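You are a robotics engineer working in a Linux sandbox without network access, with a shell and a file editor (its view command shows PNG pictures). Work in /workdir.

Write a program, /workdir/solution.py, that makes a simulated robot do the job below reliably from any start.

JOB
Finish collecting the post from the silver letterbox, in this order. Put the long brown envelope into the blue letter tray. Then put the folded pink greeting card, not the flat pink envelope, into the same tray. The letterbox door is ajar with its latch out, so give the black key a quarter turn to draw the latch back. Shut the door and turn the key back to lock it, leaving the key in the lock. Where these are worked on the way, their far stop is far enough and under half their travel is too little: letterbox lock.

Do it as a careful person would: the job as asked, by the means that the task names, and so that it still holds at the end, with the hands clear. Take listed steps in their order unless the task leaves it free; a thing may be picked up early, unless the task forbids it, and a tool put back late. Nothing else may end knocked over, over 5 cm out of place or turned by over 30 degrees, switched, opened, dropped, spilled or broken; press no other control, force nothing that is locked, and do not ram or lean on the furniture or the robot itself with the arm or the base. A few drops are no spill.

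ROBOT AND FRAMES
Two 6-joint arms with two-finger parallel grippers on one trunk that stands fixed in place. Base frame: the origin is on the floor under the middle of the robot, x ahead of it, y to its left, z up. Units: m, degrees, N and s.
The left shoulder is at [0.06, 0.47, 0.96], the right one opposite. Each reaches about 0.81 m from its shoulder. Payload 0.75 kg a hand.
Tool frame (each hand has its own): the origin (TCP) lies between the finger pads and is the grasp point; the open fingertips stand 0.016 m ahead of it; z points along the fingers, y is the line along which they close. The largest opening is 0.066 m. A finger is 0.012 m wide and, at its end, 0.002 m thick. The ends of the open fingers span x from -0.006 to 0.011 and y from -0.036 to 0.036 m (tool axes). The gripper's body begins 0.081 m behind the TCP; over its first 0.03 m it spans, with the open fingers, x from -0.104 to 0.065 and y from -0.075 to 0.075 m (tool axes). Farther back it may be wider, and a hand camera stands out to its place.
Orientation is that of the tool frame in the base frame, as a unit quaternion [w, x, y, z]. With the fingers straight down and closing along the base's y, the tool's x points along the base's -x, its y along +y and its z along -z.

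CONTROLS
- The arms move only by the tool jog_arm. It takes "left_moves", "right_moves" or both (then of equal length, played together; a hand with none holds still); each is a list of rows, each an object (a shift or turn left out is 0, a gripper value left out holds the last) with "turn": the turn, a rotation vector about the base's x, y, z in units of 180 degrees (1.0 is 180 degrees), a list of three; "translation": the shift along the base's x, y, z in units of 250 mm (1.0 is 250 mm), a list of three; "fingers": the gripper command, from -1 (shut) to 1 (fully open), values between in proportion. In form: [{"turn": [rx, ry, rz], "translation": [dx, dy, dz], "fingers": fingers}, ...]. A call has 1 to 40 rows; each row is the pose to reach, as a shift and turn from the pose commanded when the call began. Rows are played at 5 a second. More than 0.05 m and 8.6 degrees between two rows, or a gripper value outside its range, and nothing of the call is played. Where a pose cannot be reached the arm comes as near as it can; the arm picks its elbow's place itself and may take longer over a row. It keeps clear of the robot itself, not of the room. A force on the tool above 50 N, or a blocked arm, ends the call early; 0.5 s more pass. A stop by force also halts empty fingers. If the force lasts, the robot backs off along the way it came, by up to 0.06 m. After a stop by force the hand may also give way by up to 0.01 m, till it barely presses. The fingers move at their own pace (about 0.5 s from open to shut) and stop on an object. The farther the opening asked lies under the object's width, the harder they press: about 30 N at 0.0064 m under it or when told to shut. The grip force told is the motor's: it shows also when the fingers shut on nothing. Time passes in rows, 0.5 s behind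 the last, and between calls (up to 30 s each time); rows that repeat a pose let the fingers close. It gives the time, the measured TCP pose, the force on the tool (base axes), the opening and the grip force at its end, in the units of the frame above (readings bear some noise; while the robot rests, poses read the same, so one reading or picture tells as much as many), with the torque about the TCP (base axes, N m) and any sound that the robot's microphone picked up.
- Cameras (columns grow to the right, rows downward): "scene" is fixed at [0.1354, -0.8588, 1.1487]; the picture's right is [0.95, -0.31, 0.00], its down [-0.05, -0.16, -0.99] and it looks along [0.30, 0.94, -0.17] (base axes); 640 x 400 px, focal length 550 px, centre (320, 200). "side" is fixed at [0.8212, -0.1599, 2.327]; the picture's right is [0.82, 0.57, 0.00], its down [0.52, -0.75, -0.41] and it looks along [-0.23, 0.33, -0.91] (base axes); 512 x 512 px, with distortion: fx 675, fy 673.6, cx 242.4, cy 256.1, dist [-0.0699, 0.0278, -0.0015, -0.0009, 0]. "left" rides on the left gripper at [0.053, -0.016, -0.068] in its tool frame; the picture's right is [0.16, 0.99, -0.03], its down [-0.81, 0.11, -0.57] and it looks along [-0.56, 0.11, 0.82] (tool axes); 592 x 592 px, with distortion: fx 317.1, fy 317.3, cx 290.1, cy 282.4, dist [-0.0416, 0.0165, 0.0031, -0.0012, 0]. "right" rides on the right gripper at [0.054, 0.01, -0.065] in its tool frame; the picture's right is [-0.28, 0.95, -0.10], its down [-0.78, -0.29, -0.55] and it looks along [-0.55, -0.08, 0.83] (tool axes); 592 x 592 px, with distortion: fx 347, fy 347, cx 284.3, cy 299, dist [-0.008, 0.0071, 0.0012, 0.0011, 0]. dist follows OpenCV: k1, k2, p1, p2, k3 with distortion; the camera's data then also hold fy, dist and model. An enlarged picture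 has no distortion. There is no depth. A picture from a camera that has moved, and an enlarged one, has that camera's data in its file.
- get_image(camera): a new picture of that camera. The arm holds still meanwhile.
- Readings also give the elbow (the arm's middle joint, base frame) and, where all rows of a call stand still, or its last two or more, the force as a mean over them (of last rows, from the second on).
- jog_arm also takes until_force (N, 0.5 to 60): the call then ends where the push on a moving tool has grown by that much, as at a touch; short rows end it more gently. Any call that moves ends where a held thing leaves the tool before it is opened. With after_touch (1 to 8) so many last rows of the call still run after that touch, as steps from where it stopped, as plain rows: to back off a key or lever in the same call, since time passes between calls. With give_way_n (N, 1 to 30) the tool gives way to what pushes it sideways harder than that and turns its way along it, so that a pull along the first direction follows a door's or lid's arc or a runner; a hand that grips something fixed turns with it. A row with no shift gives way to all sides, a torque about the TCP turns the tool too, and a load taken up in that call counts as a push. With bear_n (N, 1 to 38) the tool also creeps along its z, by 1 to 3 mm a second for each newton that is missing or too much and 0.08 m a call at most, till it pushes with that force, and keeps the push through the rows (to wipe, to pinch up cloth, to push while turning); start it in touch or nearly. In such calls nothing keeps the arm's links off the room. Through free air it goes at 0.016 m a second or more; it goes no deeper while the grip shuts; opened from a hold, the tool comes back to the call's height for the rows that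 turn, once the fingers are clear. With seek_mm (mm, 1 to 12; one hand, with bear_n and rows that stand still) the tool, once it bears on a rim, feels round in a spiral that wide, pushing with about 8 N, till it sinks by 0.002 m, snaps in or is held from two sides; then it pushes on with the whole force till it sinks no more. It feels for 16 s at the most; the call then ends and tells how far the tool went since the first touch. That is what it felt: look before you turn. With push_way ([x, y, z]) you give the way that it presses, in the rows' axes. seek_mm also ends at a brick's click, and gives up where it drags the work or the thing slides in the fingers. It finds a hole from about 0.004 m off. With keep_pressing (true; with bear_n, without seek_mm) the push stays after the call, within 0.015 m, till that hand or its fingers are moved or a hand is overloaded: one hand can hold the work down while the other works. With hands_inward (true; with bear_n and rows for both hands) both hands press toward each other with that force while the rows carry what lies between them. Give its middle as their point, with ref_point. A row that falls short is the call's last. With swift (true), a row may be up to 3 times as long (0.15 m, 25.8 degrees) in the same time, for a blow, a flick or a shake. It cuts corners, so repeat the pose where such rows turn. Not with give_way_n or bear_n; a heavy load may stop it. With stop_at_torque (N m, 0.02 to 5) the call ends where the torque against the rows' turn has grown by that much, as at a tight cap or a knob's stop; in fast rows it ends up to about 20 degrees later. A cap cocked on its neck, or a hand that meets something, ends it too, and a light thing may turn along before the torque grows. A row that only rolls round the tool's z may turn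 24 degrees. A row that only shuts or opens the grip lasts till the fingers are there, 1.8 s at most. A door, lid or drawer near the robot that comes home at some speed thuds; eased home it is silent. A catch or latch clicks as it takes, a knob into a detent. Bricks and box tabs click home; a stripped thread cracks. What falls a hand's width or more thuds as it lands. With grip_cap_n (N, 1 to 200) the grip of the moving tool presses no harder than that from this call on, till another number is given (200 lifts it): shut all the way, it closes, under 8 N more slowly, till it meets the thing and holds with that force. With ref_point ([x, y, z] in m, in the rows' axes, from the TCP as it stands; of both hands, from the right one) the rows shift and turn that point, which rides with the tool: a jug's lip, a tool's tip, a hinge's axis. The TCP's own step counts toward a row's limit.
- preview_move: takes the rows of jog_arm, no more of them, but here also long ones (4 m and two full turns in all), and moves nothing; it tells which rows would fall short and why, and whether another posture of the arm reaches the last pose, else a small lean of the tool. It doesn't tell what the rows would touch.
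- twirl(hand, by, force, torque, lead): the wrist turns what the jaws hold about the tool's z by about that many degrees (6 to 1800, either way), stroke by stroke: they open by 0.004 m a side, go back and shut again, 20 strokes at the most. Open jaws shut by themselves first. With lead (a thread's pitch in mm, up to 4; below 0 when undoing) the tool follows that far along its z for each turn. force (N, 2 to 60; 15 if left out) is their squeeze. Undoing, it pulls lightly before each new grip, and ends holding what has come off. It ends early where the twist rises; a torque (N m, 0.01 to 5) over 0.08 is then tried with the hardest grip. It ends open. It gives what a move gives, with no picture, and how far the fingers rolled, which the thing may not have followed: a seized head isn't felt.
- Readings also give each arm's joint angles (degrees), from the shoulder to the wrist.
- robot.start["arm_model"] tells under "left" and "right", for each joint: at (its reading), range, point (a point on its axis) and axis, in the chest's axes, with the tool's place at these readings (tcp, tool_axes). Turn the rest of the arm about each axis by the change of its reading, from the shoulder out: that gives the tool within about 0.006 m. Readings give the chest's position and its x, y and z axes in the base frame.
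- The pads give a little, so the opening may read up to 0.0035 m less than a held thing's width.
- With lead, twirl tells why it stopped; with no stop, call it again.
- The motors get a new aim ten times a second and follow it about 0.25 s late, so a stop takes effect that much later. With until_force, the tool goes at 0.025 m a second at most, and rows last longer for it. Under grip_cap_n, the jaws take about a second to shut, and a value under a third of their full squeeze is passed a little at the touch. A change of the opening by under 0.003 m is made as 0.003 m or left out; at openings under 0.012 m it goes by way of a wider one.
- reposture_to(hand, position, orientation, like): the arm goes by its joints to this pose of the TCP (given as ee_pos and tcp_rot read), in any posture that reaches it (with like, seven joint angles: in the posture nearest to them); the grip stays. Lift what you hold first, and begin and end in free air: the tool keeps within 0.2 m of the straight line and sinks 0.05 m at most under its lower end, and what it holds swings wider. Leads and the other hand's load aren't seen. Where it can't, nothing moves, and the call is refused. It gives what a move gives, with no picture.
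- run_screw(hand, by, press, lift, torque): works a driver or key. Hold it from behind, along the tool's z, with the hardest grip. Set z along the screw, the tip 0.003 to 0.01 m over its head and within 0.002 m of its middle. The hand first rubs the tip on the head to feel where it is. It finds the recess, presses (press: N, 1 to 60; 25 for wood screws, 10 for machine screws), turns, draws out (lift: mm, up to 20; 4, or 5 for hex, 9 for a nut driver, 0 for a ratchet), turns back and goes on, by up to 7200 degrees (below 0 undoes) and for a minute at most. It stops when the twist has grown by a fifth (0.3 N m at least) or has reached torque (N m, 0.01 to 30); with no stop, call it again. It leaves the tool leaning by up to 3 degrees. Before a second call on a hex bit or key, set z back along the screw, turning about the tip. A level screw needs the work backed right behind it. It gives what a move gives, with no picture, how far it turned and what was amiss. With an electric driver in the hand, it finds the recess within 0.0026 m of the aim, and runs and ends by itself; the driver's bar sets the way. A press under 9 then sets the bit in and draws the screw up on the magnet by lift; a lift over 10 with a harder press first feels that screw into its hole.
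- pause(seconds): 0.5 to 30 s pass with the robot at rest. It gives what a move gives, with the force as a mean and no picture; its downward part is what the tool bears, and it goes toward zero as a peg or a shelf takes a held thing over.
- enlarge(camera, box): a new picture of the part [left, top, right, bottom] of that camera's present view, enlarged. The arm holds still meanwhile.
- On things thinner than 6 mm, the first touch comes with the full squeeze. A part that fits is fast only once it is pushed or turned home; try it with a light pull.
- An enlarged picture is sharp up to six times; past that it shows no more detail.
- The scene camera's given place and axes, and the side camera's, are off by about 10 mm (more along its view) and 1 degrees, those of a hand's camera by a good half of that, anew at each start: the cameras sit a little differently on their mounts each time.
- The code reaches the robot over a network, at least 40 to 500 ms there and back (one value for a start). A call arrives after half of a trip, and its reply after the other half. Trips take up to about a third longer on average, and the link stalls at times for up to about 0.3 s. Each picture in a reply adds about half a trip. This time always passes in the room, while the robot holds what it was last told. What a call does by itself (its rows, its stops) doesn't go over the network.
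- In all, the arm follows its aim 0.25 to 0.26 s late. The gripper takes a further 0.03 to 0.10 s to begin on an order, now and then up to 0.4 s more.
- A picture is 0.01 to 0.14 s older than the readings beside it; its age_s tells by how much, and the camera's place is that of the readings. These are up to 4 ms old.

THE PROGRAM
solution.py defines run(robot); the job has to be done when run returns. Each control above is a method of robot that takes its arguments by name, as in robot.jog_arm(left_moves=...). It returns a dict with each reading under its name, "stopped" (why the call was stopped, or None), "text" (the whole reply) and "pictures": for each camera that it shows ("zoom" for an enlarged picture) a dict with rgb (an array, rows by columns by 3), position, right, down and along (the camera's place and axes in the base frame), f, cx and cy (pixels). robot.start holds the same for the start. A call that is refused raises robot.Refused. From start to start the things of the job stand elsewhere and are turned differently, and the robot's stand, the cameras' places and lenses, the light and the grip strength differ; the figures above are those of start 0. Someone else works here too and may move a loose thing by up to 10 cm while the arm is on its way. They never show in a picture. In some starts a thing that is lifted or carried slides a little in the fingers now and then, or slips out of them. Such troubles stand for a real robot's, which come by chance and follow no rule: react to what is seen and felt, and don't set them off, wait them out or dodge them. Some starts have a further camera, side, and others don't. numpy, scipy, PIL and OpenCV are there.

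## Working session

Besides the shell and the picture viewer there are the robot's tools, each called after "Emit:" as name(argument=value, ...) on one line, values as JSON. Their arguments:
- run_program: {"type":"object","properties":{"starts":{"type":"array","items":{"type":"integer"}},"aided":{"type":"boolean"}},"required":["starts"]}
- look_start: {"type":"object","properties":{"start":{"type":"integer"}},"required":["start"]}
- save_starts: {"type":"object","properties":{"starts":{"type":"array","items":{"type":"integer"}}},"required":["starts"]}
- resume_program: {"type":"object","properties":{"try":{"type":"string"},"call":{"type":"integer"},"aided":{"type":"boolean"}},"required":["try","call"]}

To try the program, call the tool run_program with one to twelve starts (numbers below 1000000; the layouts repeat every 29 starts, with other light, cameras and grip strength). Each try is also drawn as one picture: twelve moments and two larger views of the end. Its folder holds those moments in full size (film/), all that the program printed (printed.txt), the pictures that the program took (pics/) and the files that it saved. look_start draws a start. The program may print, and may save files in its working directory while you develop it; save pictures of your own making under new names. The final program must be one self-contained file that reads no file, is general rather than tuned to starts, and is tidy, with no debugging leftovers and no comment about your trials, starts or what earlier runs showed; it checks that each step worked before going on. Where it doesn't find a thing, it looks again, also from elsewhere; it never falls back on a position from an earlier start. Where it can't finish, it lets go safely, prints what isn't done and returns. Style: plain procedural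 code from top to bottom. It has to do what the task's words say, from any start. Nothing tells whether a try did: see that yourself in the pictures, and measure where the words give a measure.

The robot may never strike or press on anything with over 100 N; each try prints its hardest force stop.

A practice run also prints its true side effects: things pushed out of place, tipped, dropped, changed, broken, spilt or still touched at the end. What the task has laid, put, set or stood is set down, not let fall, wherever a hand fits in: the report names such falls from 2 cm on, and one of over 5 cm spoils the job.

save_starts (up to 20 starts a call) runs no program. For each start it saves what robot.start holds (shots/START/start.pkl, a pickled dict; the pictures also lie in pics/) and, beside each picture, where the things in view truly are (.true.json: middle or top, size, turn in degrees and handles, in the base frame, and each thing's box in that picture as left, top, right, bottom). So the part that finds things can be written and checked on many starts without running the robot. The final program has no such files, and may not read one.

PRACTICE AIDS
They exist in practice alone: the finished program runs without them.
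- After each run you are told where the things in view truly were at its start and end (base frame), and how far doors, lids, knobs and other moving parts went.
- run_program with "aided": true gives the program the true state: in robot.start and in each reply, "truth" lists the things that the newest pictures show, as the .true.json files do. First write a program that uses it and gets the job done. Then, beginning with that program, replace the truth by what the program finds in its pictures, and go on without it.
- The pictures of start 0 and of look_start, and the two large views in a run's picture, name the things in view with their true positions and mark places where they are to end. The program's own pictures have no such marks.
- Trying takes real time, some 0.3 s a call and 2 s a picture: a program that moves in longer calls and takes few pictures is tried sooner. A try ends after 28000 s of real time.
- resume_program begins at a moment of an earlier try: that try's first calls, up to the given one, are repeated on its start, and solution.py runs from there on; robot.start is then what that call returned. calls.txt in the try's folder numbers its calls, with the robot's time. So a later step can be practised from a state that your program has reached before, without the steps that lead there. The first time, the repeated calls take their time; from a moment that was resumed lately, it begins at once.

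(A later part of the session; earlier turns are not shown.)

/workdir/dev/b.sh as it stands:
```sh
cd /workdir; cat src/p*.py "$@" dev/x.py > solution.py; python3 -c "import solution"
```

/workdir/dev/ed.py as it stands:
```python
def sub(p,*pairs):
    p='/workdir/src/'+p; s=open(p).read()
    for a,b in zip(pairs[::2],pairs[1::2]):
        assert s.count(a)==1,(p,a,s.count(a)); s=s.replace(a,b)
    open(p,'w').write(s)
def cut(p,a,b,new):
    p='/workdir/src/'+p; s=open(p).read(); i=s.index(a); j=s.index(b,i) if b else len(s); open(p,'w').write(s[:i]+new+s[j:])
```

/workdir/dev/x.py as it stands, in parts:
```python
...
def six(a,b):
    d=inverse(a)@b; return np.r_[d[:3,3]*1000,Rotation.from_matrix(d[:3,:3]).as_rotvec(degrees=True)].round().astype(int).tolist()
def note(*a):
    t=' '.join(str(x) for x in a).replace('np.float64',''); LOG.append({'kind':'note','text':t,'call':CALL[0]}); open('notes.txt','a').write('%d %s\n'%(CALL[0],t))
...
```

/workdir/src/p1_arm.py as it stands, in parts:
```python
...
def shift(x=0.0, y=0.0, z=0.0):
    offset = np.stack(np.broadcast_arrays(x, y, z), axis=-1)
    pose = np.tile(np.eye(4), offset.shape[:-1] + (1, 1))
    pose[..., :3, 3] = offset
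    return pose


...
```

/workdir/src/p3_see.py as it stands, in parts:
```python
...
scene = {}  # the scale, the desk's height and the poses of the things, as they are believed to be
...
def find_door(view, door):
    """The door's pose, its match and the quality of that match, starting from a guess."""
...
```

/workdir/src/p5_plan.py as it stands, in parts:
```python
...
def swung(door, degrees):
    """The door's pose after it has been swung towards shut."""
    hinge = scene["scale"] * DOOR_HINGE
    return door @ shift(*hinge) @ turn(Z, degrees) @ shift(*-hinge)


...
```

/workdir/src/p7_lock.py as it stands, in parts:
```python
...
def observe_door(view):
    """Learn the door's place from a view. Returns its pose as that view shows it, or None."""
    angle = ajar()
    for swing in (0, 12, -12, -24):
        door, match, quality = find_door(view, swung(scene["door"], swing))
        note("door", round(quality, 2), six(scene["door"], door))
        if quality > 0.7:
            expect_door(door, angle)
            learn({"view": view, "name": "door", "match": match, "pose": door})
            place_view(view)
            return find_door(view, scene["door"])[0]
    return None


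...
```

```bash
cd /workdir && cat src/p5_plan.py
```

```text
# ---------------------------------------------------------------- planning

# Balls (x, y, z, radius) that cover the wrist and the gripper's body, in the tool frame.
GRIPPER_BALLS = np.array(
    [(0, 0, -0.2, 0.036), (0, 0, -0.16, 0.034), (0, 0, -0.118, 0.038), (-0.083, 0, -0.103, 0.032),
     (0.05, 0, -0.074, 0.022), (-0.004, 0.036, -0.06, 0.024), (-0.004, -0.036, -0.06, 0.024)]
    + [(x, y, -0.09, 0.016) for x in (-0.021, 0.021) for y in (-0.063, 0.063)])
FOREARM_BALLS = np.array([(0, 0, z, 0.032) for z in np.linspace(0, 0.25, 6)])
FINGER_BALLS = np.array([(0.002, y, z, radius) for y in (-0.024, 0.024) for z, radius in ((0.011, 0.006), (-0.02, 0.014))])
TIP_BALL = (0, 0, 0, 0.035)
JOINT_COMFORT = np.array([15, 12, 28, 25, 18, 20])
RELAY_COST, PUSH_COST, IMPOSSIBLE = 3.0, 1.5, 100.0
KEY_DEPTH = 0.01  # the middle of the pinched bow lies this far ahead of the TCP
KEY_READY = 0.04  # from this far back the hand has its last look at the key

# The key's twist, how far beside its middle it is pinched and, once felt, how far it pries the fingers.
key = {"twist": 0, "aside": 0.0}


def block(pose, low, high):
    return pose @ shift(*np.add(low, high) / 2), np.subtract(high, low) / 2


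def obstacles(hand, door=None, without=()):
    """Blocks that the arm has to keep clear of, but for the things named."""
    size = scene["scale"]
    blocks = {"robot": [block(np.eye(4), (-0.24, -0.6, 0.775), (0.18, 0.6, 0.833)),
                        block(np.eye(4), (-0.26, -0.07, 0.8), (-0.12, 0.07, 1.6)),
                        block(shift(*SHOULDER[hand]), (-0.075, -0.075, -0.13), (0.075, 0.075, 0.03)),
                        block(shift(*SHOULDER[OTHER[hand]]), (-0.15, -0.1, -0.13), (0.3, 0.1, 0.55))],
              "desk": [block(shift(z=scene["desk"]), (-2, -2, -1), (2, 2, 0))]}
    if "box" in scene:
        blocks["box"] = [block(scene["box"], -size * BOX_HALF, size * BOX_HALF),
                         block(scene["door"] if door is None else door, *size * DOOR_EXTENT)]
        blocks["wall"] = [block(scene["box"], (0.25, -2, -1), (1, 2, 2))]
    for name in SHAPES.keys() & scene.keys():
        parts = parts_of(name) if name == "tray" else [np.vstack(parts_of(name))]
        blocks[name] = [block(scene[name], part.min(axis=0), part.max(axis=0)) for part in parts]
    return [each for name, group in blocks.items() if name not in without for each in group]


def gaps(poses, balls, blocks):
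    """For each pose, the least distance between the balls that it carries and the blocks."""
    points = balls[:, :3] @ np.swapaxes(poses[..., :3, :3], -1, -2) + poses[..., None, :3, 3]
    least = np.full(poses.shape[:-2], 1.0)
    for pose, half in blocks:
        beyond = np.abs(apply(inverse(pose), points)) - half
        distance = np.linalg.norm(np.maximum(beyond, 0), axis=-1) + np.minimum(beyond.max(axis=-1), 0)
        least = np.minimum(least, (distance - balls[:, 3]).min(axis=-1))
    return least


def arm_gaps(hand, joints, blocks):
    _, forearm, tool = link_poses(hand, joints)
    return np.minimum(gaps(forearm, FOREARM_BALLS, blocks), gaps(tool, GRIPPER_BALLS, blocks))


def strain(margin, comfortable):
    """A cost that is nil for a comfortable margin and rises steeply once none is left."""
    lack = np.maximum(0, 1 - margin / comfortable)
    return lack**2 + IMPOSSIBLE * lack * (lack > 1)


def rate(hand, poses, blocks, extra=0.0):
    """Costs and joint angles for sequences of tool poses; lack of room in or around the arm costs."""
    joints = np.array([joints_for(hand, poses, bend) for bend in (1, -1)])
    readings = joints - arms[hand]["offset"]
    margins = np.minimum(readings - JOINT_LOW, JOINT_HIGH - readings).min(axis=2)
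    jumps = np.abs(np.diff(joints, axis=2)).max(axis=(2, 3), initial=0)
    costs = extra + strain(margins, JOINT_COMFORT).sum(axis=2) + strain(110 - jumps, 60)
    costs += strain(np.abs(joints[..., 4]).min(axis=2) - 8, 22)
    able = joints[costs < IMPOSSIBLE]
    back_of_desk = [block(scene["box"], (0.03, -1, -1), (1, 1, 0.07))]
    room = arm_gaps(hand, able, blocks).min(axis=1)
    costs[costs < IMPOSSIBLE] += (3 * strain(room, 0.05) + 6 * strain(room, 0.018)
                                  + np.clip(0.5 - arm_gaps(hand, able, back_of_desk).min(axis=1) / 0.12, 0, 1))
    return costs.min(axis=0), joints[costs.argmin(axis=0), range(len(poses))]


def route(hand, goal, load, without):
    """The shortest way to a posture that stays high and clear; load is balls in the hand."""
    start, routes, detours = arms[hand]["joints"], [], []
    for part, shoulder, elbow in itertools.product((0, 0.3), (0, -12, -25, -40, -60), (0, -20, -45, 20)):
        vias = np.array([[1 - part, part], [part, 1 - part]]) @ [start, goal] + [0, shoulder, elbow, 0, 0, 0]
        routes.append([start, *np.clip(vias, JOINT_LOW, JOINT_HIGH), goal])
        detours.append(np.hypot(shoulder, elbow) * (1 - part) / 150)
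    routes = np.array(routes)
    joints = np.concatenate([np.linspace(routes[:, i], routes[:, i + 1], 15, axis=1) for i in range(3)], axis=1)
    tools, costs = tool_pose(hand, joints), np.array(detours)
    balls = np.array([TIP_BALL, *load])
    low_air = [block(shift(z=scene["desk"]), (-2, -2, -1), (2, 2, 0.2))]
    for blocks, weight in ((obstacles(hand, without=without), 10), (low_air, 0.3)):
        gap = np.minimum(arm_gaps(hand, joints, blocks), gaps(tools, balls, blocks))
        lack = np.maximum(0, 1 - gap / 0.08) ** 2
        costs += weight * (lack.max(axis=1) + lack.mean(axis=1))
    return routes[costs.argmin(), 1:]


def travel(robot, hand, goal, load=(), without=(), opening=None):
    """Go to a posture, planning anew if the arm halts on the way. Returns whether it arrived."""
    for _ in range(3):
        if follow(robot, hand, route(hand, goal, load, without), 0.02 if len(load) else 0.035, opening):
            return True
        if arms[hand]["slipped"]:
            break
    return False


def viewpoint(view, points, posture, load=(), without=(), eye=None):
    """A posture near the given one from which a hand, screened as in its view, sees the points."""
    hand = view["camera"]
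    blocks = obstacles(hand, without=without)
    free = cv2.distanceTransform(np.pad(np.uint8(~view["screened"]), 1), cv2.DIST_L2, 3)
    best, chance = posture, np.random.default_rng(0)
    for spread in (30, 30, 20, 10, 5):
        joints = np.clip([best, *chance.normal(best, spread, (800, 6))], JOINT_LOW + 5, JOINT_HIGH - 5)
        tools = tool_pose(hand, joints)
        back = view["tool"] @ inverse(tools)
        pixels = project(view, points @ np.swapaxes(back[:, :3, :3], 1, 2) + back[:, None, :3, 3])
        room = np.minimum(arm_gaps(hand, joints, blocks), gaps(tools, np.array([TIP_BALL, *load]), blocks))
        costs = np.linalg.norm(joints - posture, axis=1) / 200 - 3 * np.minimum(sample(free, pixels) / 35, 1).mean(axis=1)
        costs += strain(room - 0.02, 0.04) + strain(np.sign(posture[4]) * joints[:, 4] - 12, 15)
        if eye is not None:
            costs += np.linalg.norm((tools @ mounts[hand])[:, :3, 3] - eye, axis=1) ** 2 / 0.02
        best = joints[costs.argmin()]
    return best


def pinch(yaw, pitch, roll):
    """Tool pose that has the pads at the origin."""
    return pointing(yaw, pitch, roll) @ shift(*-PADS)


def sheet_size(name):
    sizes = {"envelope": (ENVELOPE_LENGTH, ENVELOPE_WIDTH), "card": (CARD_HEIGHT, CARD_WIDTH),
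             "fallen card": (CARD_WIDTH, CARD_HEIGHT)}
    return scene["scale"] * np.array(sizes[name])


# A grip consists of the tool poses, in the thing's frame, for looking, getting ready, pinching and
# lifting; the held edge in the tool frame (x runs along the sheet, z is up once it lies); and a cost.

def edge_grips(name):
    """Ways to take the envelope by an end that juts out, or the fallen card by its raised edge."""
    length, width = sheet_size(name)
    if name == "envelope":
        edges, tilts = turn(Z, [-90, 90]) @ shift(-length / 2), [4]
    else:
        edges, tilts = [shift(-length / 2) @ turn(Y, -2 * CARD_SPREAD) @ shift(length) @ turn(Z, 180)], [4, 20, 35]
    for edge, tilt, yaw, roll in itertools.product(edges, tilts, range(-120, 121, 15), (-90, 90)):
        hold = edge @ shift(0.014, (0.016 - width / 2) * np.clip(yaw / 75, -1, 1)) @ turn(Z, yaw)
        grasp = hold @ pinch(0, tilt, roll)
        poses = [hold @ pinch(0, 32, roll) @ shift(z=-0.1), grasp @ shift(z=-0.045), grasp,
                 shift(z=0.07) @ grasp @ shift(z=-0.02)]
        yield poses, inverse(hold @ pinch(0, 0, roll)) @ edge, (yaw / 90) ** 2 + (tilt / 25) ** 2


def card_grips():
    """Ways to take the card by the free upper corner of one leaf."""
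    length, width = sheet_size("card")
    fold = shift(-width * np.cos(np.radians(CARD_SPREAD)) / 2, 0, length)
    for side, lean, tilt, roll in itertools.product((-1, 1), (-25, 0, 25, 50), (0, -15, 15), (-90, 90)):
        upper, lower = (fold @ turn(Z, leaf * CARD_SPREAD) @ shift(width / 2) @ turn(Z, 90 * side) @ turn(Y, 90)
                        for leaf in (side, -side))
        hold = upper @ shift(0.018, side * (0.021 - width / 2)) @ turn(Z, side * lean)
        grasp = hold @ pinch(0, tilt, roll)
        poses = [shift(z=0.03) @ grasp @ shift(z=-0.11), grasp @ shift(z=-0.055), grasp, shift(z=0.1) @ grasp]
        yield poses, inverse(hold @ pinch(0, 0, roll)) @ lower, (lean / 90) ** 2 + 0.4 * (lean < 0) + abs(tilt) / 15


def grips_for(name):
    """The poses, held edges and costs of all grips on a thing, as three arrays."""
    grips = card_grips() if name == "card" else edge_grips(name)
    return [np.array(column) for column in zip(*grips)]


def load_balls(name, sheet):
    """Balls that cover a held thing, in the tool frame."""
    length, width = sheet_size(name)
    points = [(x * length, y * width, 0) for x in (0, 0.5, 1) for y in (-0.5, 0.5)]
    return np.c_[apply(sheet, points), np.full(len(points), 0.01)]


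def rate_grips(hand, name, poses, extra):
    blocks = obstacles(hand, without=(name,))
    room = gaps(poses[:, 2], FINGER_BALLS, blocks)
    return rate(hand, poses, blocks, extra + strain(room, 0.01))


def plan_laying(hand, name, grip):
    """The best way to lay a held thing in the tray, far edge first."""
    length, width = sheet_size(name)
    sheet = grips_for(name)[1][grip]
    x, y, yaw, bend, back = np.transpose(list(itertools.product(
        np.linspace(-0.06, 0.06, 5), (-0.03, 0, 0.03), range(0, 360, 15), (0, 0.5, 1), (0, 0.1))))
    places = shift(x, y, 0.004) @ turn(Z, yaw)
    reach = np.abs(places[:, :2, 3]) + np.abs(places[:, :2, :2]) @ [length / 2, width / 2]
    room = (scene["scale"] * np.array([TRAY_LENGTH, TRAY_WIDTH]) / 2 - reach).min(axis=1) - 0.01
    places, bend, back, room = (each[room > 0] for each in (places, bend, back, room))
    far = scene["tray"] @ places @ shift(length / 2)
    hanging = shift(-back, 0, 0.12) @ turn(Y, 40 + 200 * back) @ shift(-length)
    lying = shift((0.1 * bend - 0.94) * length, 0, 0.012 + (0.19 + 0.1 * bend) * length) @ turn(Y, 36 + 34 * bend)
    if name == "fallen card":  # it doesn't bend between its fold and its edge
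        lying = turn(Y, 34 + 24 * bend) @ shift(-length)
    poses = np.stack([far @ hanging, far @ turn(Y, 40) @ shift(-length), far @ lying], axis=1) @ inverse(sheet)
    around = obstacles(hand, without=(name, "tray", "desk"))
    descent = np.linspace(poses[:, 0], poses[:, 1], 4, axis=1)
    extra = 2 * strain(room, 0.04) + (bend - 0.4) ** 2 + 3 * back
    extra += strain(gaps(descent, load_balls(name, sheet), around).min(axis=1), 0.04)
    costs, joints = rate(hand, poses, obstacles(hand, without=(name,)), extra)
    best = costs.argmin()
    rest = apply(far[best], [-length, 0, 0.025]) - (far @ lying)[best, :3, 3]
    return {"cost": costs[best], "poses": poses[best], "joints": joints[best], "rest": rest * (name == "envelope")}


def relay_places(name):
    """Where a thing can be set down again: the envelope on the letterbox, the card on the desk."""
    if name == "envelope":
        x, y, yaw = np.transpose(list(itertools.product((-0.03, -0.015), (-0.05, 0, 0.05), range(-60, 61, 15))))
        return scene["box"] @ shift(x, y, scene["scale"] * BOX_HALF[2]) @ turn(Z, yaw)
    x, y, yaw = np.transpose(list(itertools.product(
        (-0.37, -0.31, -0.25), np.linspace(-0.25, 0.25, 9), range(0, 360, 30))))
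    places = scene["box"] @ shift(*scene["scale"] * np.array([x, y, 0 * x - BOX_HALF[2]])) @ turn(Z, yaw)
    balls = np.array([(0, 0, height, 0.09) for height in (0.03, 0.1)])
    return places[gaps(places, balls, obstacles("left", without=(name, "desk"))) > 0]


def plan_relay(hand, name, grip):
    """The best way to set a held thing down where the other hand can take it on to the tray."""
    poses, _, costs = grips_for(name)
    places = relay_places(name)
    setting, joints = rate_grips(hand, name, places[:, None] @ poses[grip], 3 * costs[grip])
    near = np.argsort(setting)[:60]
    taking, _ = rate_grips(OTHER[hand], name, (places[near, None, None] @ poses).reshape(-1, 4, 4, 4),
                           np.tile(costs, len(near)))
    totals = setting[near, None] + taking.reshape(len(near), -1)
    total, onward = cheapest(totals.min(axis=0), lambda grip: plan_laying(OTHER[hand], name, grip)["cost"])
    best = near[totals[:, onward].argmin()]
    return {"cost": RELAY_COST + total, "place": places[best], "joints": joints[best]}


def cheapest(costs, further_cost, most=20):
    """The least sum of a known cost and a further one that is slow to find, with its index."""
    best = (np.inf, 0)
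    for index in np.argsort(costs)[:most]:
        if costs[index] > min(best[0] - 0.3, IMPOSSIBLE):
            break
        best = min(best, (costs[index] + further_cost(index), index))
    return best


def plan_picking(name):
    """The hand and grip that best take a thing and can then bring it to the tray."""
    poses, _, extra = grips_for(name)
    plans = []
    for plan_next, most in ((plan_laying, 12), (plan_relay, 2)):
        for hand in HANDS:
            costs, joints = rate_grips(hand, name, scene[name] @ poses, extra)
            total, grip = cheapest(costs, lambda grip: plan_next(hand, name, grip)["cost"], most)
            plans.append({"cost": total, "hand": hand, "grip": grip, "joints": joints[grip]})
        best = min(plans, key=lambda plan: plan["cost"])
        if best["cost"] < RELAY_COST + 1:
            break
    return best


def swung(door, degrees):
    """The door's pose after it has been swung towards shut."""
    hinge = scene["scale"] * DOOR_HINGE
    return door @ shift(*hinge) @ turn(Z, degrees) @ shift(*-hinge)


def key_pose(door, twist, lean, back=0.0, lag=0.0):
    """Tool pose on the key's bow, which lags behind the hand's twist while it pries the fingers open.

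    lean is along the bow and across it, each with the bow level and upright.
    """
    along, across = (np.interp(twist - lag, (0, 90), ends) for ends in lean)
    bow = door @ shift(*scene["scale"] * KEY_BOW) @ turn(X, twist - lag)
    return bow @ pointing(along, across, lag - 90) @ shift(key["aside"], 0, -KEY_DEPTH - back)


def best_of_hands(poses, blocks_for, extra):
    """The hand that best follows one of several sequences of poses, with the index of that one."""
    plans = []
    for hand in HANDS:
        costs, joints = rate(hand, np.array(poses), blocks_for(hand), np.array(extra))
        plans.append({"cost": costs.min(), "hand": hand, "index": costs.argmin(), "joints": joints[costs.argmin()]})
    return min(plans, key=lambda plan: plan["cost"])


def plan_stroke(door, swing, twist, goal):
    """The best way to take the key as it stands, swing the door by it and turn it to or towards a goal."""
    options, poses, extra, stiff = [], [], [], 1 + key.get("pry", 0) / 40
    for along, pivot, across, short in itertools.product(
            (0, -6, 6, -12, 12, -20, 20), (0, -10, 10), ((0, 0), (3, 0), (3, 3), (3, -3), (6, 6)), (0, 20, 45, 60, 75)):
        lean, reach = ((along, along + pivot), across), goal - np.sign(goal - twist) * short
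        if abs(goal - twist) - short >= 25:
            options.append({"lean": lean, "reach": reach})
            ready = key_pose(door, twist, lean, KEY_READY)
            poses.append([shift(z=0.05) @ ready, ready]
                         + [key_pose(swung(door, swing), each, lean) for each in np.linspace(twist, reach, 5)])
            extra.append(np.sum(np.square([stiff * along / 20, pivot / 7, across[0] / 3, across[1] / 4, stiff * short / 33])))
    plan = best_of_hands(poses, lambda hand: obstacles(hand, swung(door, swing)), extra)
    return dict(plan, swing=swing, **options[plan["index"]])


def plan_push(door, swing):
    """The best way to swing the door by pushing it with the fingertips."""
    angles = np.array(list(itertools.product((-30, 0, 30), (10, 25, 40, 55), (-90, 0, 90, 180))))
    grips = shift(*scene["scale"] * PUSH_SPOT) @ pinch(*angles.T)
    poses = [[door @ shift(-0.05, 0, 0.03) @ grip, door @ shift(-0.03) @ grip, swung(door, swing) @ grip] for grip in grips]
    plan = best_of_hands(poses, lambda hand: obstacles(hand, swung(door, swing)), np.sum(angles[:, :2] ** 2, axis=1) / 2000)
    return dict(plan, swing=swing, grip=grips[plan["index"]])
```

```bash
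cd /workdir && cat src/p6_post.py; cat dev/x.py dev/e21.py; cat dev/a39.py dev/r.py
```

```text
# ---------------------------------------------------------------- finding things

open_views = {}  # a view from each hand with its fingers wide open


def lookout(hand, inward=0):
    """Posture with the hand high up and looking down, turned that far towards the other arm."""
    waist = turn(Z, -inward if hand == "left" else inward)
    return joints_for(hand, shift(*SHOULDER[hand]) @ waist @ shift(0.25, 0, 0.28) @ pointing(0, 82, 0), 1)


def park(robot, hand):
    if np.abs(arms[hand]["joints"] - lookout(hand)).max() > 5:
        travel(robot, hand, lookout(hand))


def fixed_views(robot):
    return [take_view(robot, camera) for camera in robot.start["pictures"] if camera not in HANDS]


def get_ready(robot):
    """Raise both arms and calibrate their cameras. Returns the views taken on the way."""
    take_readings(robot.start)
    believe(belief["mean"])
    views = []
    for hand in HANDS:
        views.append(make_view(robot.start["pictures"][hand], hand))
        reset_aim(robot, hand)
        for inward in (50, 0):
            raised = np.r_[arms[hand]["joints"][0], lookout(hand)[1:]]
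            follow(robot, hand, [raised, lookout(hand, inward)], opening=FULL_OPENING)
            views.append(take_view(robot, hand))
        calibrate_mount(views[-3:])
        open_views[hand] = views[-1]
    views += fixed_views(robot)
    for camera in robot.start["pictures"]:
        calibrate_colours([view for view in views if view["camera"] == camera])
    return views


def view_of_place(robot, place, aside=0.0):
    """A view down on a place from the nearer hand."""
    hand = min(HANDS, key=lambda hand: np.linalg.norm(place - SHOULDER[hand]))
    facing = shift(*place) @ turn(Z, heading(place - SHOULDER[hand]))
    ring = apply(facing, 0.17 * turn(Z, range(0, 360, 30))[:, :3, 0])
    posture = np.r_[heading(facing[:, 0]), lookout(hand)[1:]]
    eye = apply(facing, [-0.1, aside, 1.27 - place[2]])
    park(robot, OTHER[hand])
    travel(robot, hand, viewpoint(open_views[hand], ring, posture, eye=eye), opening=FULL_OPENING)
    return take_view(robot, hand)


def find(robot, names, views, place=None):
    """Find a thing that has one of several shapes: in the views, near a place, or all around.

    Returns the name of its shape, or None.
    """
    doubt = max(0.015, np.sqrt(belief["covariance"][1, 1]))
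    sweep = list(itertools.product((50, 0, -45, -90, 80), HANDS))
    found, visited = [], []
    for _ in range(16):
        for view, name in itertools.product(views, names):
            place_view(view)
            found += sightings(view, name, scene["desk"] + scene["scale"] * LEVELS.get(name, 0), doubt)
        group = consensus(found)
        note("group", [(each["name"][0], each["view"]["camera"][:2], round(each["score"], 2)) for each in group])
        if len(group) > 1 and group[0]["score"] > 0.82:
            break
        place = group[0]["pose"][:3, 3] if group else place
        visits = 3 if place is None else sum(np.linalg.norm(place - each) < 0.15 for each in visited)
        if visits < (3 if group else 1):
            visited.append(place)
            views = [view_of_place(robot, place, (0, 0.2, -0.2)[visits])]
        elif sweep:
            inward, hand = sweep.pop(0)
            travel(robot, hand, lookout(hand, inward), opening=FULL_OPENING)
            views = [take_view(robot, hand)]
        else:
            break
    for name in names:
        scene.pop(name, None)
    if not group:
        return None
    name = group[0]["name"]
    suppose(name, group[0]["pose"])
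    for each in group:
        alike = track(each["view"], name, shift(*each["pose"][:3, 3]) @ turn(Z, heading(scene[name][:, 0])))
        if alike and alike["score"] > 0.85 * group[0]["score"]:
            learn(alike)
    return name


def place_letterbox():
    """Guess where the letterbox and its door are from the envelope that lies on it."""
    flipped = 180 * (scene["envelope"][0, 0] < 0)
    scene["box"] = scene["envelope"] @ turn(Z, flipped) @ shift(*scene["scale"] * BOX_UNDER_ENVELOPE)
    shut = scene["box"] @ shift(*scene["scale"] * (BOX_HINGE - DOOR_HINGE))
    suppose("door", swung(shut, -AJAR))


def blank_out(view, name):
    """The view with whatever has a thing's colour counted as hiding what is behind it."""
    hidden = grow(colour_mask(view, name, shaded=True), 5)
    return dict(view, screened=view["screened"] | hidden, blind=view["blind"] | hidden)


def observe(view, name):
    """Learn a thing's place from a view, be it where it was expected or not. Returns if it is seen."""
    tracked = track(view, name, scene[name])
    note("track", name, tracked and (round(tracked["agreement"], 2), round(tracked["score"], 2), six(scene[name], tracked["pose"])))
    if tracked and tracked["agreement"] > 0.6 and learn(tracked):
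        return True
    found = sightings(view, name, scene[name][2, 3], 0.015, shaded=True) + [tracked] * bool(tracked)
    best = max(found, key=lambda each: each["score"], default=None)
    note("look", name, best and (round(best["score"], 2), six(scene[name], best["pose"])))
    if best is None or best["score"] < 0.78:
        return False
    suppose(name, best["pose"])
    return learn(best)


def landmarks(name):
    """Points along a thing's edges."""
    edges = [np.linspace(part, np.roll(part, 1, axis=0), 3, endpoint=False) for part in parts_of(name)]
    return apply(scene[name], np.concatenate(edges, axis=1).reshape(-1, 3))


def near(pose, other, distance, degrees):
    move, spin = difference(pose, other)
    return np.linalg.norm(move) < distance and np.linalg.norm(spin) < degrees


# ---------------------------------------------------------------- the post

def shows_at_pads(view, name, tool):
    """Whether a thing's colour shows just ahead of the fingertips of a tool pose."""
    ahead = silhouette(view, tool, [box_corners((-0.03, -0.015, 0.005), (0.02, 0.015, 0.08))])
    note("shows", int(colour_mask(view, name, shaded=True)[ahead].sum()))
    return colour_mask(view, name, shaded=True)[ahead].sum() > 200


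def pick(robot, name, plan):
    """Look at a thing from ever closer, pinch it and lift it. Returns whether it is held."""
    hand, expected, poses = plan["hand"], scene[name], grips_for(name)[0][plan["grip"]]
    park(robot, OTHER[hand])
    overview = viewpoint(open_views[hand], landmarks(name), plan["joints"][0])
    if not (travel(robot, hand, overview, opening=FULL_OPENING)
            and observe(take_view(robot, hand), name) and near(scene[name], expected, 0.03, 15)
            and follow(robot, hand, straight_path(hand, plan["joints"][0], scene[name] @ poses[0])[-1:])):
        return False
    view = take_view(robot, hand)
    if not ((observe(view, name) or shows_at_pads(view, name, scene[name] @ poses[2]))
            and near(scene[name], expected, 0.04, 20)):
        return False
    look, ready, pinching, lifted = scene[name] @ poses
    if glide(robot, hand, ready, opening=0.042) and settle(robot, hand, ready, 0.004):
        settle(robot, hand, pinching, 0.003)
        set_opening(robot, hand, 0.0)
        glide(robot, hand, lifted)
        if arms[hand]["slipped"]:
            return False
        if near(arms[hand]["pose"], lifted, 0.045, 20) and shows_at_pads(take_view(robot, hand), name, arms[hand]["pose"]):
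            return True
        glide(robot, hand, shift(z=0.004) @ pinching, 0.008)
        set_opening(robot, hand, 0.03)
    glide(robot, hand, [ready, look])
    return False


def set_down(robot, hand, name, grip, place):
    """Set a held thing down as it stood before, but at that place."""
    poses, sheets, _ = grips_for(name)
    look, ready, pinching, _ = shift(z=0.005) @ place @ poses[grip]
    above = rate_grips(hand, name, place @ poses[[grip]], 0.0)[1][0, 3]
    if travel(robot, hand, above, load_balls(name, sheets[grip]), (name,)):
        settle(robot, hand, shift(z=0.025) @ pinching, 0.004)
        if not arms[hand]["slipped"]:
            glide(robot, hand, pinching, 0.006)
            set_opening(robot, hand, 0.03)
            glide(robot, hand, [ready, look])


def deliver(robot, name, hand, grip):
    """Lay a held thing in the tray, or else set it down for the other hand. Returns whether it was laid."""
    load = load_balls(name, grips_for(name)[1][grip])
    sure = False
    for _ in range(5):
        plan, expected = plan_laying(hand, name, grip), scene["tray"]
        note("lay", round(plan["cost"], 1))
        relay = plan_relay(hand, name, grip) if plan["cost"] > RELAY_COST + 1 else plan
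        if relay["cost"] < min(plan["cost"] - 1, IMPOSSIBLE):
            set_down(robot, hand, name, grip, relay["place"])
            return False
        if plan["cost"] >= IMPOSSIBLE or not travel(robot, hand, plan["joints"][0], load, (name,)):
            break
        view = blank_out(take_view(robot, hand), name)
        if observe(blank_out(view, "envelope"), "tray") or sure:
            if near(scene["tray"], expected, 0.02, 6):
                return lay(robot, hand, scene["tray"] @ inverse(expected) @ plan["poses"], plan["rest"])
        elif travel(robot, hand, viewpoint(view, landmarks("tray"), plan["joints"][0], load, (name,)), load, (name,)):
            observe(blank_out(take_view(robot, hand), name), "tray")
            sure = True
        else:
            break
    if not arms[hand]["slipped"]:
        set_down(robot, hand, name, grip, scene[name])
    return False


def lay(robot, hand, poses, rest):
    """Lower a held thing into the tray, let go and rise again. Returns whether it was let go there."""
    hover, _, lying = poses
    for way in (poses, lying):
        if glide(robot, hand, way) or arms[hand]["slipped"]:
            break
    lower = shift(*np.outer(rest, np.linspace(0, 1, 8))) @ lying
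    part = rate(hand, lower[:, None], obstacles(hand), np.linspace(4, 0, 8))[0].argmin()
    note("sink", part)
    if part and rest.any():
        glide(robot, hand, lower[part], 0.006, opening=0.007)
    set_opening(robot, hand, 0.04)
    clear = arms[hand]["pose"] @ shift(z=-0.04)
    glide(robot, hand, [clear, shift(z=0.08) @ clear, hover])
    return True


def lies_in_tray(robot, name):
    """Whether a thing's colour is seen to lie within the tray."""
    for aside in (0, 0.15):
        view = view_of_place(robot, scene["tray"][:3, 3], aside)
        observe(view, "tray")
        place_view(view)
        tray = grow(silhouette(view, scene["tray"], [np.vstack(parts_of("tray"))]), 8) & ~view["blind"]
        floor = silhouette(view, scene["tray"], parts_of("tray")[-1:])
        labels = cv2.connectedComponents(colour_mask(view, name, shaded=True))[1]
        patch = (labels > 0) & np.isin(labels, labels[floor])
        note("in tray", round(patch[tray].mean(), 2), round((patch & tray).sum() / (patch.sum() + 1), 2))
        if (patch & tray).sum() > max(0.03 * tray.sum(), 0.7 * patch.sum()):
            return True
    return False


def put_in_tray(robot, names):
    """Bring a thing, in whichever of its shapes it is found, into the tray. Returns whether it is there."""
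    name = next(name for name in names if name in scene)
    for _ in range(7):
        plan, place = plan_picking(name), scene[name][:3, 3]
        note("pick", name, plan["hand"], plan["grip"], round(plan["cost"], 1))
        if plan["cost"] < IMPOSSIBLE and pick(robot, name, plan):
            laid = deliver(robot, name, plan["hand"], plan["grip"])
            place = np.r_[arms[plan["hand"]]["pose"][:2, 3], place[2]]
            del scene[name]
            if laid and lies_in_tray(robot, name):
                return True
        name = find(robot, names, [view_of_place(robot, place, -0.1)] + fixed_views(robot), place)
        if name is None or near(shift(*scene[name][:3, 3]), shift(*scene["tray"][:3, 3]), 0.14, 1):
            return lies_in_tray(robot, names[0])
    return False


# ---- dev wrapper
import pickle,copy,traceback
LOG=[]; TRUE={}; CALL=[0]
np.set_printoptions(precision=0,suppress=True,linewidth=200)
def six(a,b):
    d=inverse(a)@b; return np.r_[d[:3,3]*1000,Rotation.from_matrix(d[:3,:3]).as_rotvec(degrees=True)].round().astype(int).tolist()
def note(*a):
    t=' '.join(str(x) for x in a).replace('np.float64',''); LOG.append({'kind':'note','text':t,'call':CALL[0]}); open('notes.txt','a').write('%d %s\n'%(CALL[0],t))
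def state():
    g=lambda n,k='now':TRUE.get(n,{}).get(k)
    return 'L%s D%s'%(g('letterbox lock'),g('letterbox door'))+(' T%s'%g('letterbox','tilt') if g('letterbox','tilt') else '')
def koff():
    K=TRUE['letterbox lock']; k=TRUE['black key']; R=turn(Z,heading(K['axis']))[:3,:3]
    d=(np.array(k['centre'])-K['pivot'])@R*1000
    return d,k['tilt'],wrap(k['yaw']-heading(K['axis']),180)
def ks():
    if 'black key' not in TRUE: return ''
    d,t,y=koff(); return '%.0f,%.0f t%s'%(d[0],d[2],t)
class Spy:
    def __init__(s,r): s.r=r; s.start=r.start; s.Refused=r.Refused; s.log('start',{},r.start)
    def log(s,n,k,r):
        T={t['name']:t for t in r.get('truth',[])}; TRUE.update(T)
        LOG.append({'kind':n,'call':CALL[0],'args':k if n!='jog_arm' else {a:len(b) for a,b in k.items() if isinstance(b,list)},'truth':T,'scene':copy.deepcopy(scene),'mounts':dict(mounts),'casts':dict(casts),'key':dict(key),'belief':copy.deepcopy(belief),'arms':copy.deepcopy(arms),
          'reply':{a:b for a,b in r.items() if a not in('pictures','truth')},'pictures':{c:{a:b for a,b in p.items() if a!='rgb'} for c,p in r.get('pictures',{}).items()}})
        if r.get('stopped'): note('STOP',r['stopped'])
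        if 'heard' in r.get('text',''): note([l for l in r['text'].split('\n') if 'heard' in l][0])
    def __getattr__(s,n):
        def f(**k):
            try: r=getattr(s.r,n)(**k)
            except s.Refused as e: note('REFUSED',n,e); raise
            CALL[0]+=1; s.log(n,k,r); return r
        return f
_run=run
def run(robot):
    try: _run(Spy(robot))
    except Exception: note(traceback.format_exc()); print(traceback.format_exc()[-600:])
    pickle.dump(LOG,open('log.pkl','wb'))
def run(robot):
    note('EXP job',do_job(robot),ks())
    for n in range(2):
        if not turn_key(robot,LATCH_IN): break
        if not turn_key(robot,LATCH_OUT): break
# strokes from notes: width/slide per step
import sys,glob,re
for d in sorted(glob.glob(f'/workdir/runs/{sys.argv[1]}_start*')):
    i=d.split('start')[-1]
    if sys.argv[2:] and i not in sys.argv[2:]: continue
    o=''
    for l in open(d+'/notes.txt'):
        c,_,t=l.strip().partition(' ')
        if t.startswith('stroke'): lean=re.sub(r'[(),]','',t).split()[1:6]
        if t.startswith('held'): o+='\n%s@%s %s%s a%s:'%(i,c,lean[0][0],'/'.join(lean[1:]) if set(lean[1:])!={'0'} else '',t.split()[-1])
        if m:=re.match(r't(-?\d+) w([\d.]+) L([-\d.]+) D([-\d.]+)( T\d+)?',t): o+=' t%s L%.0f D%.0f w%s%s'%(m[1],float(m[3]),float(m[4]),m[2],(m[5] or '').strip())
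        if re.match(r's-?\d',t): o+=t.split('/')[0]+('?' if float(t.split('/')[1])<.25 else '')
        if 'left the tool' in t: o+=' SLIP'
        if t.startswith('EXP') or t.startswith('END'): o+=' '+t
    print(o)
# summary of runs: python3 dev/r.py 016 [starts] [k = key part only | p = post part only]
import sys,glob,pickle,re,numpy as np
A=sys.argv[2:]; S=[a for a in A if a.isdigit()]
for d in sorted(glob.glob(f'/workdir/runs/{sys.argv[1]}_start*'),key=lambda d:int(d.split('start')[-1])):
    i=d.split('start')[-1]
    if S and i not in S: continue
    t=open(d+'/notes.txt').read().strip().split('\n')
    k=([n for n,l in enumerate(t) if ' stroke ' in l]+[len(t)])[0]
    t=t[k:] if 'k' in A else t[:k] if 'p' in A else t
    o='';last=None
    for l in t:
        c,_,r=l.partition(' '); r=re.sub(r'[(),\[\]]','',r).replace('envelope','env').replace('track ','').replace('np.float32','')
        if r.startswith('~') and 'v' not in A: continue
        o+=(' ' if c==last else '|%s '%c)+r; last=c
    print('#'+i,o)
```

```bash
cd /workdir && python3 - <<'E'
import sys; sys.path.insert(0,'dev')
from ed import *
sub('p7_lock.py','''    for swing in (0, 12, -12, -24):
        door, match, quality = find_door(view, swung(scene["door"], swing))
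        note("door", round(quality, 2), six(scene["door"], door))
        if quality > 0.7:''','''    guesses = [swung(scene["door"], swing) for swing in (0, 12, -12, -24)]
    guesses += [scene["door"] @ shift(x, y) for x in (-0.06, 0.06) for y in (0, -0.08, 0.08)]
    for guess in guesses:
        door, match, quality = find_door(view, guess)
        note("door", round(quality, 2), six(scene["door"], door))
        if quality > 0.63:''')
E
sh dev/b.sh dev/e21.py
```

```text
(no output)
```

Emit:
run_program(starts=[17,294,295,296,119,302], aided=true)

```text
start 17: the program ran to its end; ended at 353 s after 161 calls; force stops 0; side effects: none; picture: runs/047_start17/film.png
truly, at the start (base frame, m): brown envelope middle [0.65, 0.167, 1.058], turned -85.0 degrees; in tray middle [0.621, 0.439, 0.784], turned -103.0 degrees; greeting card middle [0.349, -0.098, 0.828], turned -117.0 degrees; letterbox lock middle [0.541, 0.066, 0.9], turned to 0.0 degrees (shut 0.0, open 90.0); letterbox door middle [0.558, 0.135, 0.895], turned to 25.0 degrees (shut 0.0, open 112.0); black key middle [0.528, 0.079, 0.9], turned -20.0 degrees
truly, at the end (base frame, m): brown envelope middle [0.649, 0.443, 0.755], turned -11.0 degrees; in tray middle [0.621, 0.439, 0.784], turned -103.0 degrees; greeting card middle [0.605, 0.41, 0.785], turned 25.0 degrees; letterbox lock middle [0.634, 0.064, 0.9], turned to 0.0 degrees (shut 0.0, open 90.0); letterbox door middle [0.607, 0.129, 0.895], turned to 0.0 degrees (shut 0.0, open 112.0); black key middle [0.616, 0.067, 0.9], turned 17.0 degrees; letterbox middle [0.652, 0.143, 0.904], turned -73.0 degrees; kitchen roll middle [0.715, -0.14, 0.869], turned 179.0 degrees; rubber stamp middle [0.852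, -0.144, 0.791], turned -91.0 degrees; ink pad middle [0.61, -0.352, 0.758], turned -82.0 degrees
truly, parts that move: letterbox lock turns from 0 (shut) to 90 (open) degrees: 0 at the start, 0 to 90 on the way, 0 at the end; letterbox door turns from 0 (shut) to 112 (open) degrees: 25 at the start, -0 to 25 on the way, 0 at the end

start 294: the program ran to its end; ended at 478 s after 210 calls; force stops 0; side effects: none; picture: runs/047_start294/film.png
truly, at the start (base frame, m): brown envelope middle [0.651, 0.073, 0.984], turned -88.0 degrees; in tray middle [0.555, 0.415, 0.731], turned 137.0 degrees; greeting card middle [0.47, -0.213, 0.772], turned 74.0 degrees; letterbox lock middle [0.544, -0.013, 0.838], turned to 0.0 degrees (shut 0.0, open 90.0); letterbox door middle [0.563, 0.05, 0.833], turned to 25.0 degrees (shut 0.0, open 112.0); black key middle [0.533, 0.001, 0.838], turned -23.0 degrees
truly, at the end (base frame, m): brown envelope middle [0.582, 0.428, 0.704], turned 43.0 degrees; in tray middle [0.555, 0.415, 0.731], turned 137.0 degrees; greeting card middle [0.602, 0.425, 0.731], turned -133.0 degrees; letterbox lock middle [0.647, 0.011, 0.838], turned to 0.0 degrees (shut 0.0, open 90.0); letterbox door middle [0.62, 0.07, 0.833], turned to 0.2 degrees (shut 0.0, open 112.0); black key middle [0.63, 0.014, 0.838], turned 16.0 degrees; letterbox middle [0.661, 0.084, 0.842], turned -71.0 degrees; kitchen roll middle [0.777, 0.062, 0.804], turned 159.0 degrees; pen pot middle [0.694, 0.234, 0.745], turned -59.0 degrees; rubber stamp middle [0.827, -0.113, 0.737], turned -132.0 degrees; ink pad middle [0.647, -0.314, 0.707], turned -71.0 degrees
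truly, parts that move: letterbox lock turns from 0 (shut) to 90 (open) degrees: 0 at the start, 0 to 90 on the way, 0 at the end; letterbox door turns from 0 (shut) to 112 (open) degrees: 25 at the start, -0 to 25 on the way, 0.2 at the end

start 295: the program ran to its end; ended at 514 s after 251 calls; force stops 0; side effects: none; picture: runs/047_start295/film.png
truly, at the start (base frame, m): brown envelope middle [0.66, 0.052, 0.965], turned -87.0 degrees; in tray middle [0.394, 0.347, 0.715], turned -154.0 degrees; greeting card middle [0.488, -0.205, 0.755], turned 130.0 degrees; letterbox lock middle [0.556, -0.035, 0.821], turned to 0.0 degrees (shut 0.0, open 90.0); letterbox door middle [0.574, 0.027, 0.816], turned to 25.0 degrees (shut 0.0, open 112.0); black key middle [0.545, -0.022, 0.821], turned -22.0 degrees
truly, at the end (base frame, m): brown envelope middle [0.395, 0.337, 0.688], turned -90.0 degrees; in tray middle [0.394, 0.346, 0.715], turned -154.0 degrees; greeting card middle [0.401, 0.281, 0.716], turned -1.0 degrees; letterbox lock middle [0.661, 0.042, 0.819], turned to 18.7 degrees (shut 0.0, open 90.0); letterbox door middle [0.604, 0.071, 0.816], turned to 0.0 degrees (shut 0.0, open 112.0); black key middle [0.647, 0.034, 0.821], turned 58.0 degrees; letterbox middle [0.626, 0.107, 0.824], turned -32.0 degrees; desk calendar middle [0.821, 0.041, 0.75], turned 68.0 degrees; rubber stamp middle [0.818, -0.169, 0.721], turned -101.0 degrees
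truly, parts that move: letterbox lock turns from 0 (shut) to 90 (open) degrees: 0 at the start, 0 to 90 on the way, 18.7 at the end; letterbox door turns from 0 (shut) to 112 (open) degrees: 25 at the start, -0 to 25 on the way, 0 at the end; cabinet door turns from 0 (shut) to 115 (open) degrees: 0 at the start, 0 to 0 on the way, 0 at the end

start 296: the program ran to its end; ended at 470 s after 249 calls; force stops 0; side effects: none; picture: runs/047_start296/film.png
truly, at the start (base frame, m): brown envelope middle [0.506, -0.494, 0.988], turned -141.0 degrees; in tray middle [0.652, -0.117, 0.734], turned 48.0 degrees; greeting card middle [0.263, -0.233, 0.775], turned -167.0 degrees; letterbox lock middle [0.372, -0.462, 0.842], turned to 0.0 degrees (shut 0.0, open 90.0); letterbox door middle [0.433, -0.439, 0.837], turned to 25.0 degrees (shut 0.0, open 112.0); black key middle [0.376, -0.445, 0.842], turned -76.0 degrees; letterbox middle [0.477, -0.505, 0.845], turned -141.0 degrees
truly, at the end (base frame, m): brown envelope middle [0.664, -0.151, 0.707], turned -35.0 degrees; in tray middle [0.648, -0.117, 0.734], turned 49.0 degrees; greeting card middle [0.667, -0.11, 0.735], turned 88.0 degrees; letterbox lock middle [0.436, -0.547, 0.841], turned to 5.3 degrees (shut 0.0, open 90.0); letterbox door middle [0.448, -0.482, 0.837], turned to 0.2 degrees (shut 0.0, open 112.0); black key middle [0.424, -0.535, 0.842], turned -14.0 degrees; letterbox middle [0.49, -0.494, 0.845], turned -106.0 degrees; rubber stamp middle [0.505, -0.705, 0.74], turned -142.0 degrees; ink pad middle [0.161, -0.735, 0.71], turned -170.0 degrees; desk calendar middle [0.701, -0.558, 0.765], turned 23.0 degrees
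truly, parts that move: letterbox lock turns from 0 (shut) to 90 (open) degrees: 0 at the start, 0 to 90 on the way, 5.3 at the end; letterbox door turns from 0 (shut) to 112 (open) degrees: 25 at the start, -0 to 25 on the way, 0.2 at the end

start 119: the program ran to its end; ended at 420 s after 174 calls; force stops 0; side effects: none; picture: runs/047_start119/film.png
truly, at the start (base frame, m): brown envelope middle [0.361, 0.642, 1.054], turned -41.0 degrees; in tray middle [0.08, 0.86, 0.785], turned 129.0 degrees; greeting card middle [0.459, 0.184, 0.828], turned -38.0 degrees; letterbox lock middle [0.353, 0.496, 0.899], turned to 0.0 degrees (shut 0.0, open 90.0); letterbox door middle [0.318, 0.556, 0.894], turned to 25.0 degrees (shut 0.0, open 112.0); black key middle [0.335, 0.496, 0.899], turned 24.0 degrees; letterbox middle [0.378, 0.614, 0.902], turned -41.0 degrees
truly, at the end (base frame, m): brown envelope middle [0.11, 0.873, 0.756], turned 22.0 degrees; in tray middle [0.08, 0.86, 0.785], turned 129.0 degrees; greeting card middle [0.09, 0.895, 0.785], turned -29.0 degrees; letterbox lock middle [0.424, 0.556, 0.899], turned to 0.0 degrees (shut 0.0, open 90.0); letterbox door middle [0.361, 0.586, 0.894], turned to 0.2 degrees (shut 0.0, open 112.0); black key middle [0.409, 0.546, 0.899], turned 58.0 degrees; letterbox middle [0.385, 0.626, 0.902], turned -31.0 degrees; rubber stamp middle [0.686, 0.608, 0.792], turned 9.0 degrees; ink pad middle [0.665, 0.294, 0.759], turned -49.0 degrees
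truly, parts that move: letterbox lock turns from 0 (shut) to 90 (open) degrees: 0 at the start, 0 to 90 on the way, 0 at the end; letterbox door turns from 0 (shut) to 112 (open) degrees: 25 at the start, -0 to 25 on the way, 0.2 at the end; letter scale tare button slides from 0 (shut) to 2 (open) mm: -0 at the start, -0 to -0 on the way, -0 at the end; top drawer slides from 0 (shut) to 393 (open) mm: 0 at the start, 0 to 0 on the way, 0 at the end

start 302: the program ran to its end; ended at 412 s after 206 calls; force stops 0; side effects: none; picture: runs/047_start302/film.png
truly, at the start (base frame, m): brown envelope middle [0.62, 0.007, 0.933], turned -96.0 degrees; in tray middle [0.55, 0.315, 0.693], turned -94.0 degrees; greeting card middle [0.499, -0.248, 0.732], turned 95.0 degrees; letterbox lock middle [0.509, -0.059, 0.795], turned to 0.0 degrees (shut 0.0, open 90.0); letterbox door middle [0.535, -0.003, 0.79], turned to 25.0 degrees (shut 0.0, open 112.0); black key middle [0.5, -0.045, 0.795], turned -31.0 degrees; letterbox middle [0.609, -0.018, 0.798], turned -96.0 degrees
truly, at the end (base frame, m): brown envelope middle [0.595, 0.311, 0.667], turned -2.0 degrees; in tray middle [0.55, 0.315, 0.693], turned -94.0 degrees; greeting card middle [0.566, 0.3, 0.694], turned 75.0 degrees; letterbox lock middle [0.601, -0.085, 0.795], turned to 0.1 degrees (shut 0.0, open 90.0); letterbox door middle [0.591, -0.024, 0.79], turned to 0.2 degrees (shut 0.0, open 112.0); black key middle [0.585, -0.078, 0.794], turned 5.0 degrees; letterbox middle [0.632, -0.021, 0.798], turned -86.0 degrees; kitchen roll middle [0.749, -0.074, 0.762], turned -172.0 degrees; rubber stamp middle [0.759, -0.246, 0.699], turned -107.0 degrees; ink pad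 middle [0.567, -0.392, 0.67], turned -149.0 degrees
truly, parts that move: letterbox lock turns from 0 (shut) to 90 (open) degrees: 0 at the start, 0 to 90 on the way, 0.1 at the end; letterbox door turns from 0 (shut) to 112 (open) degrees: 25 at the start, -0 to 25 on the way, 0.2 at the end; letter scale tare button slides from 0 (shut) to 2 (open) mm: -0 at the start, -0 to -0 on the way, -0 at the end
```

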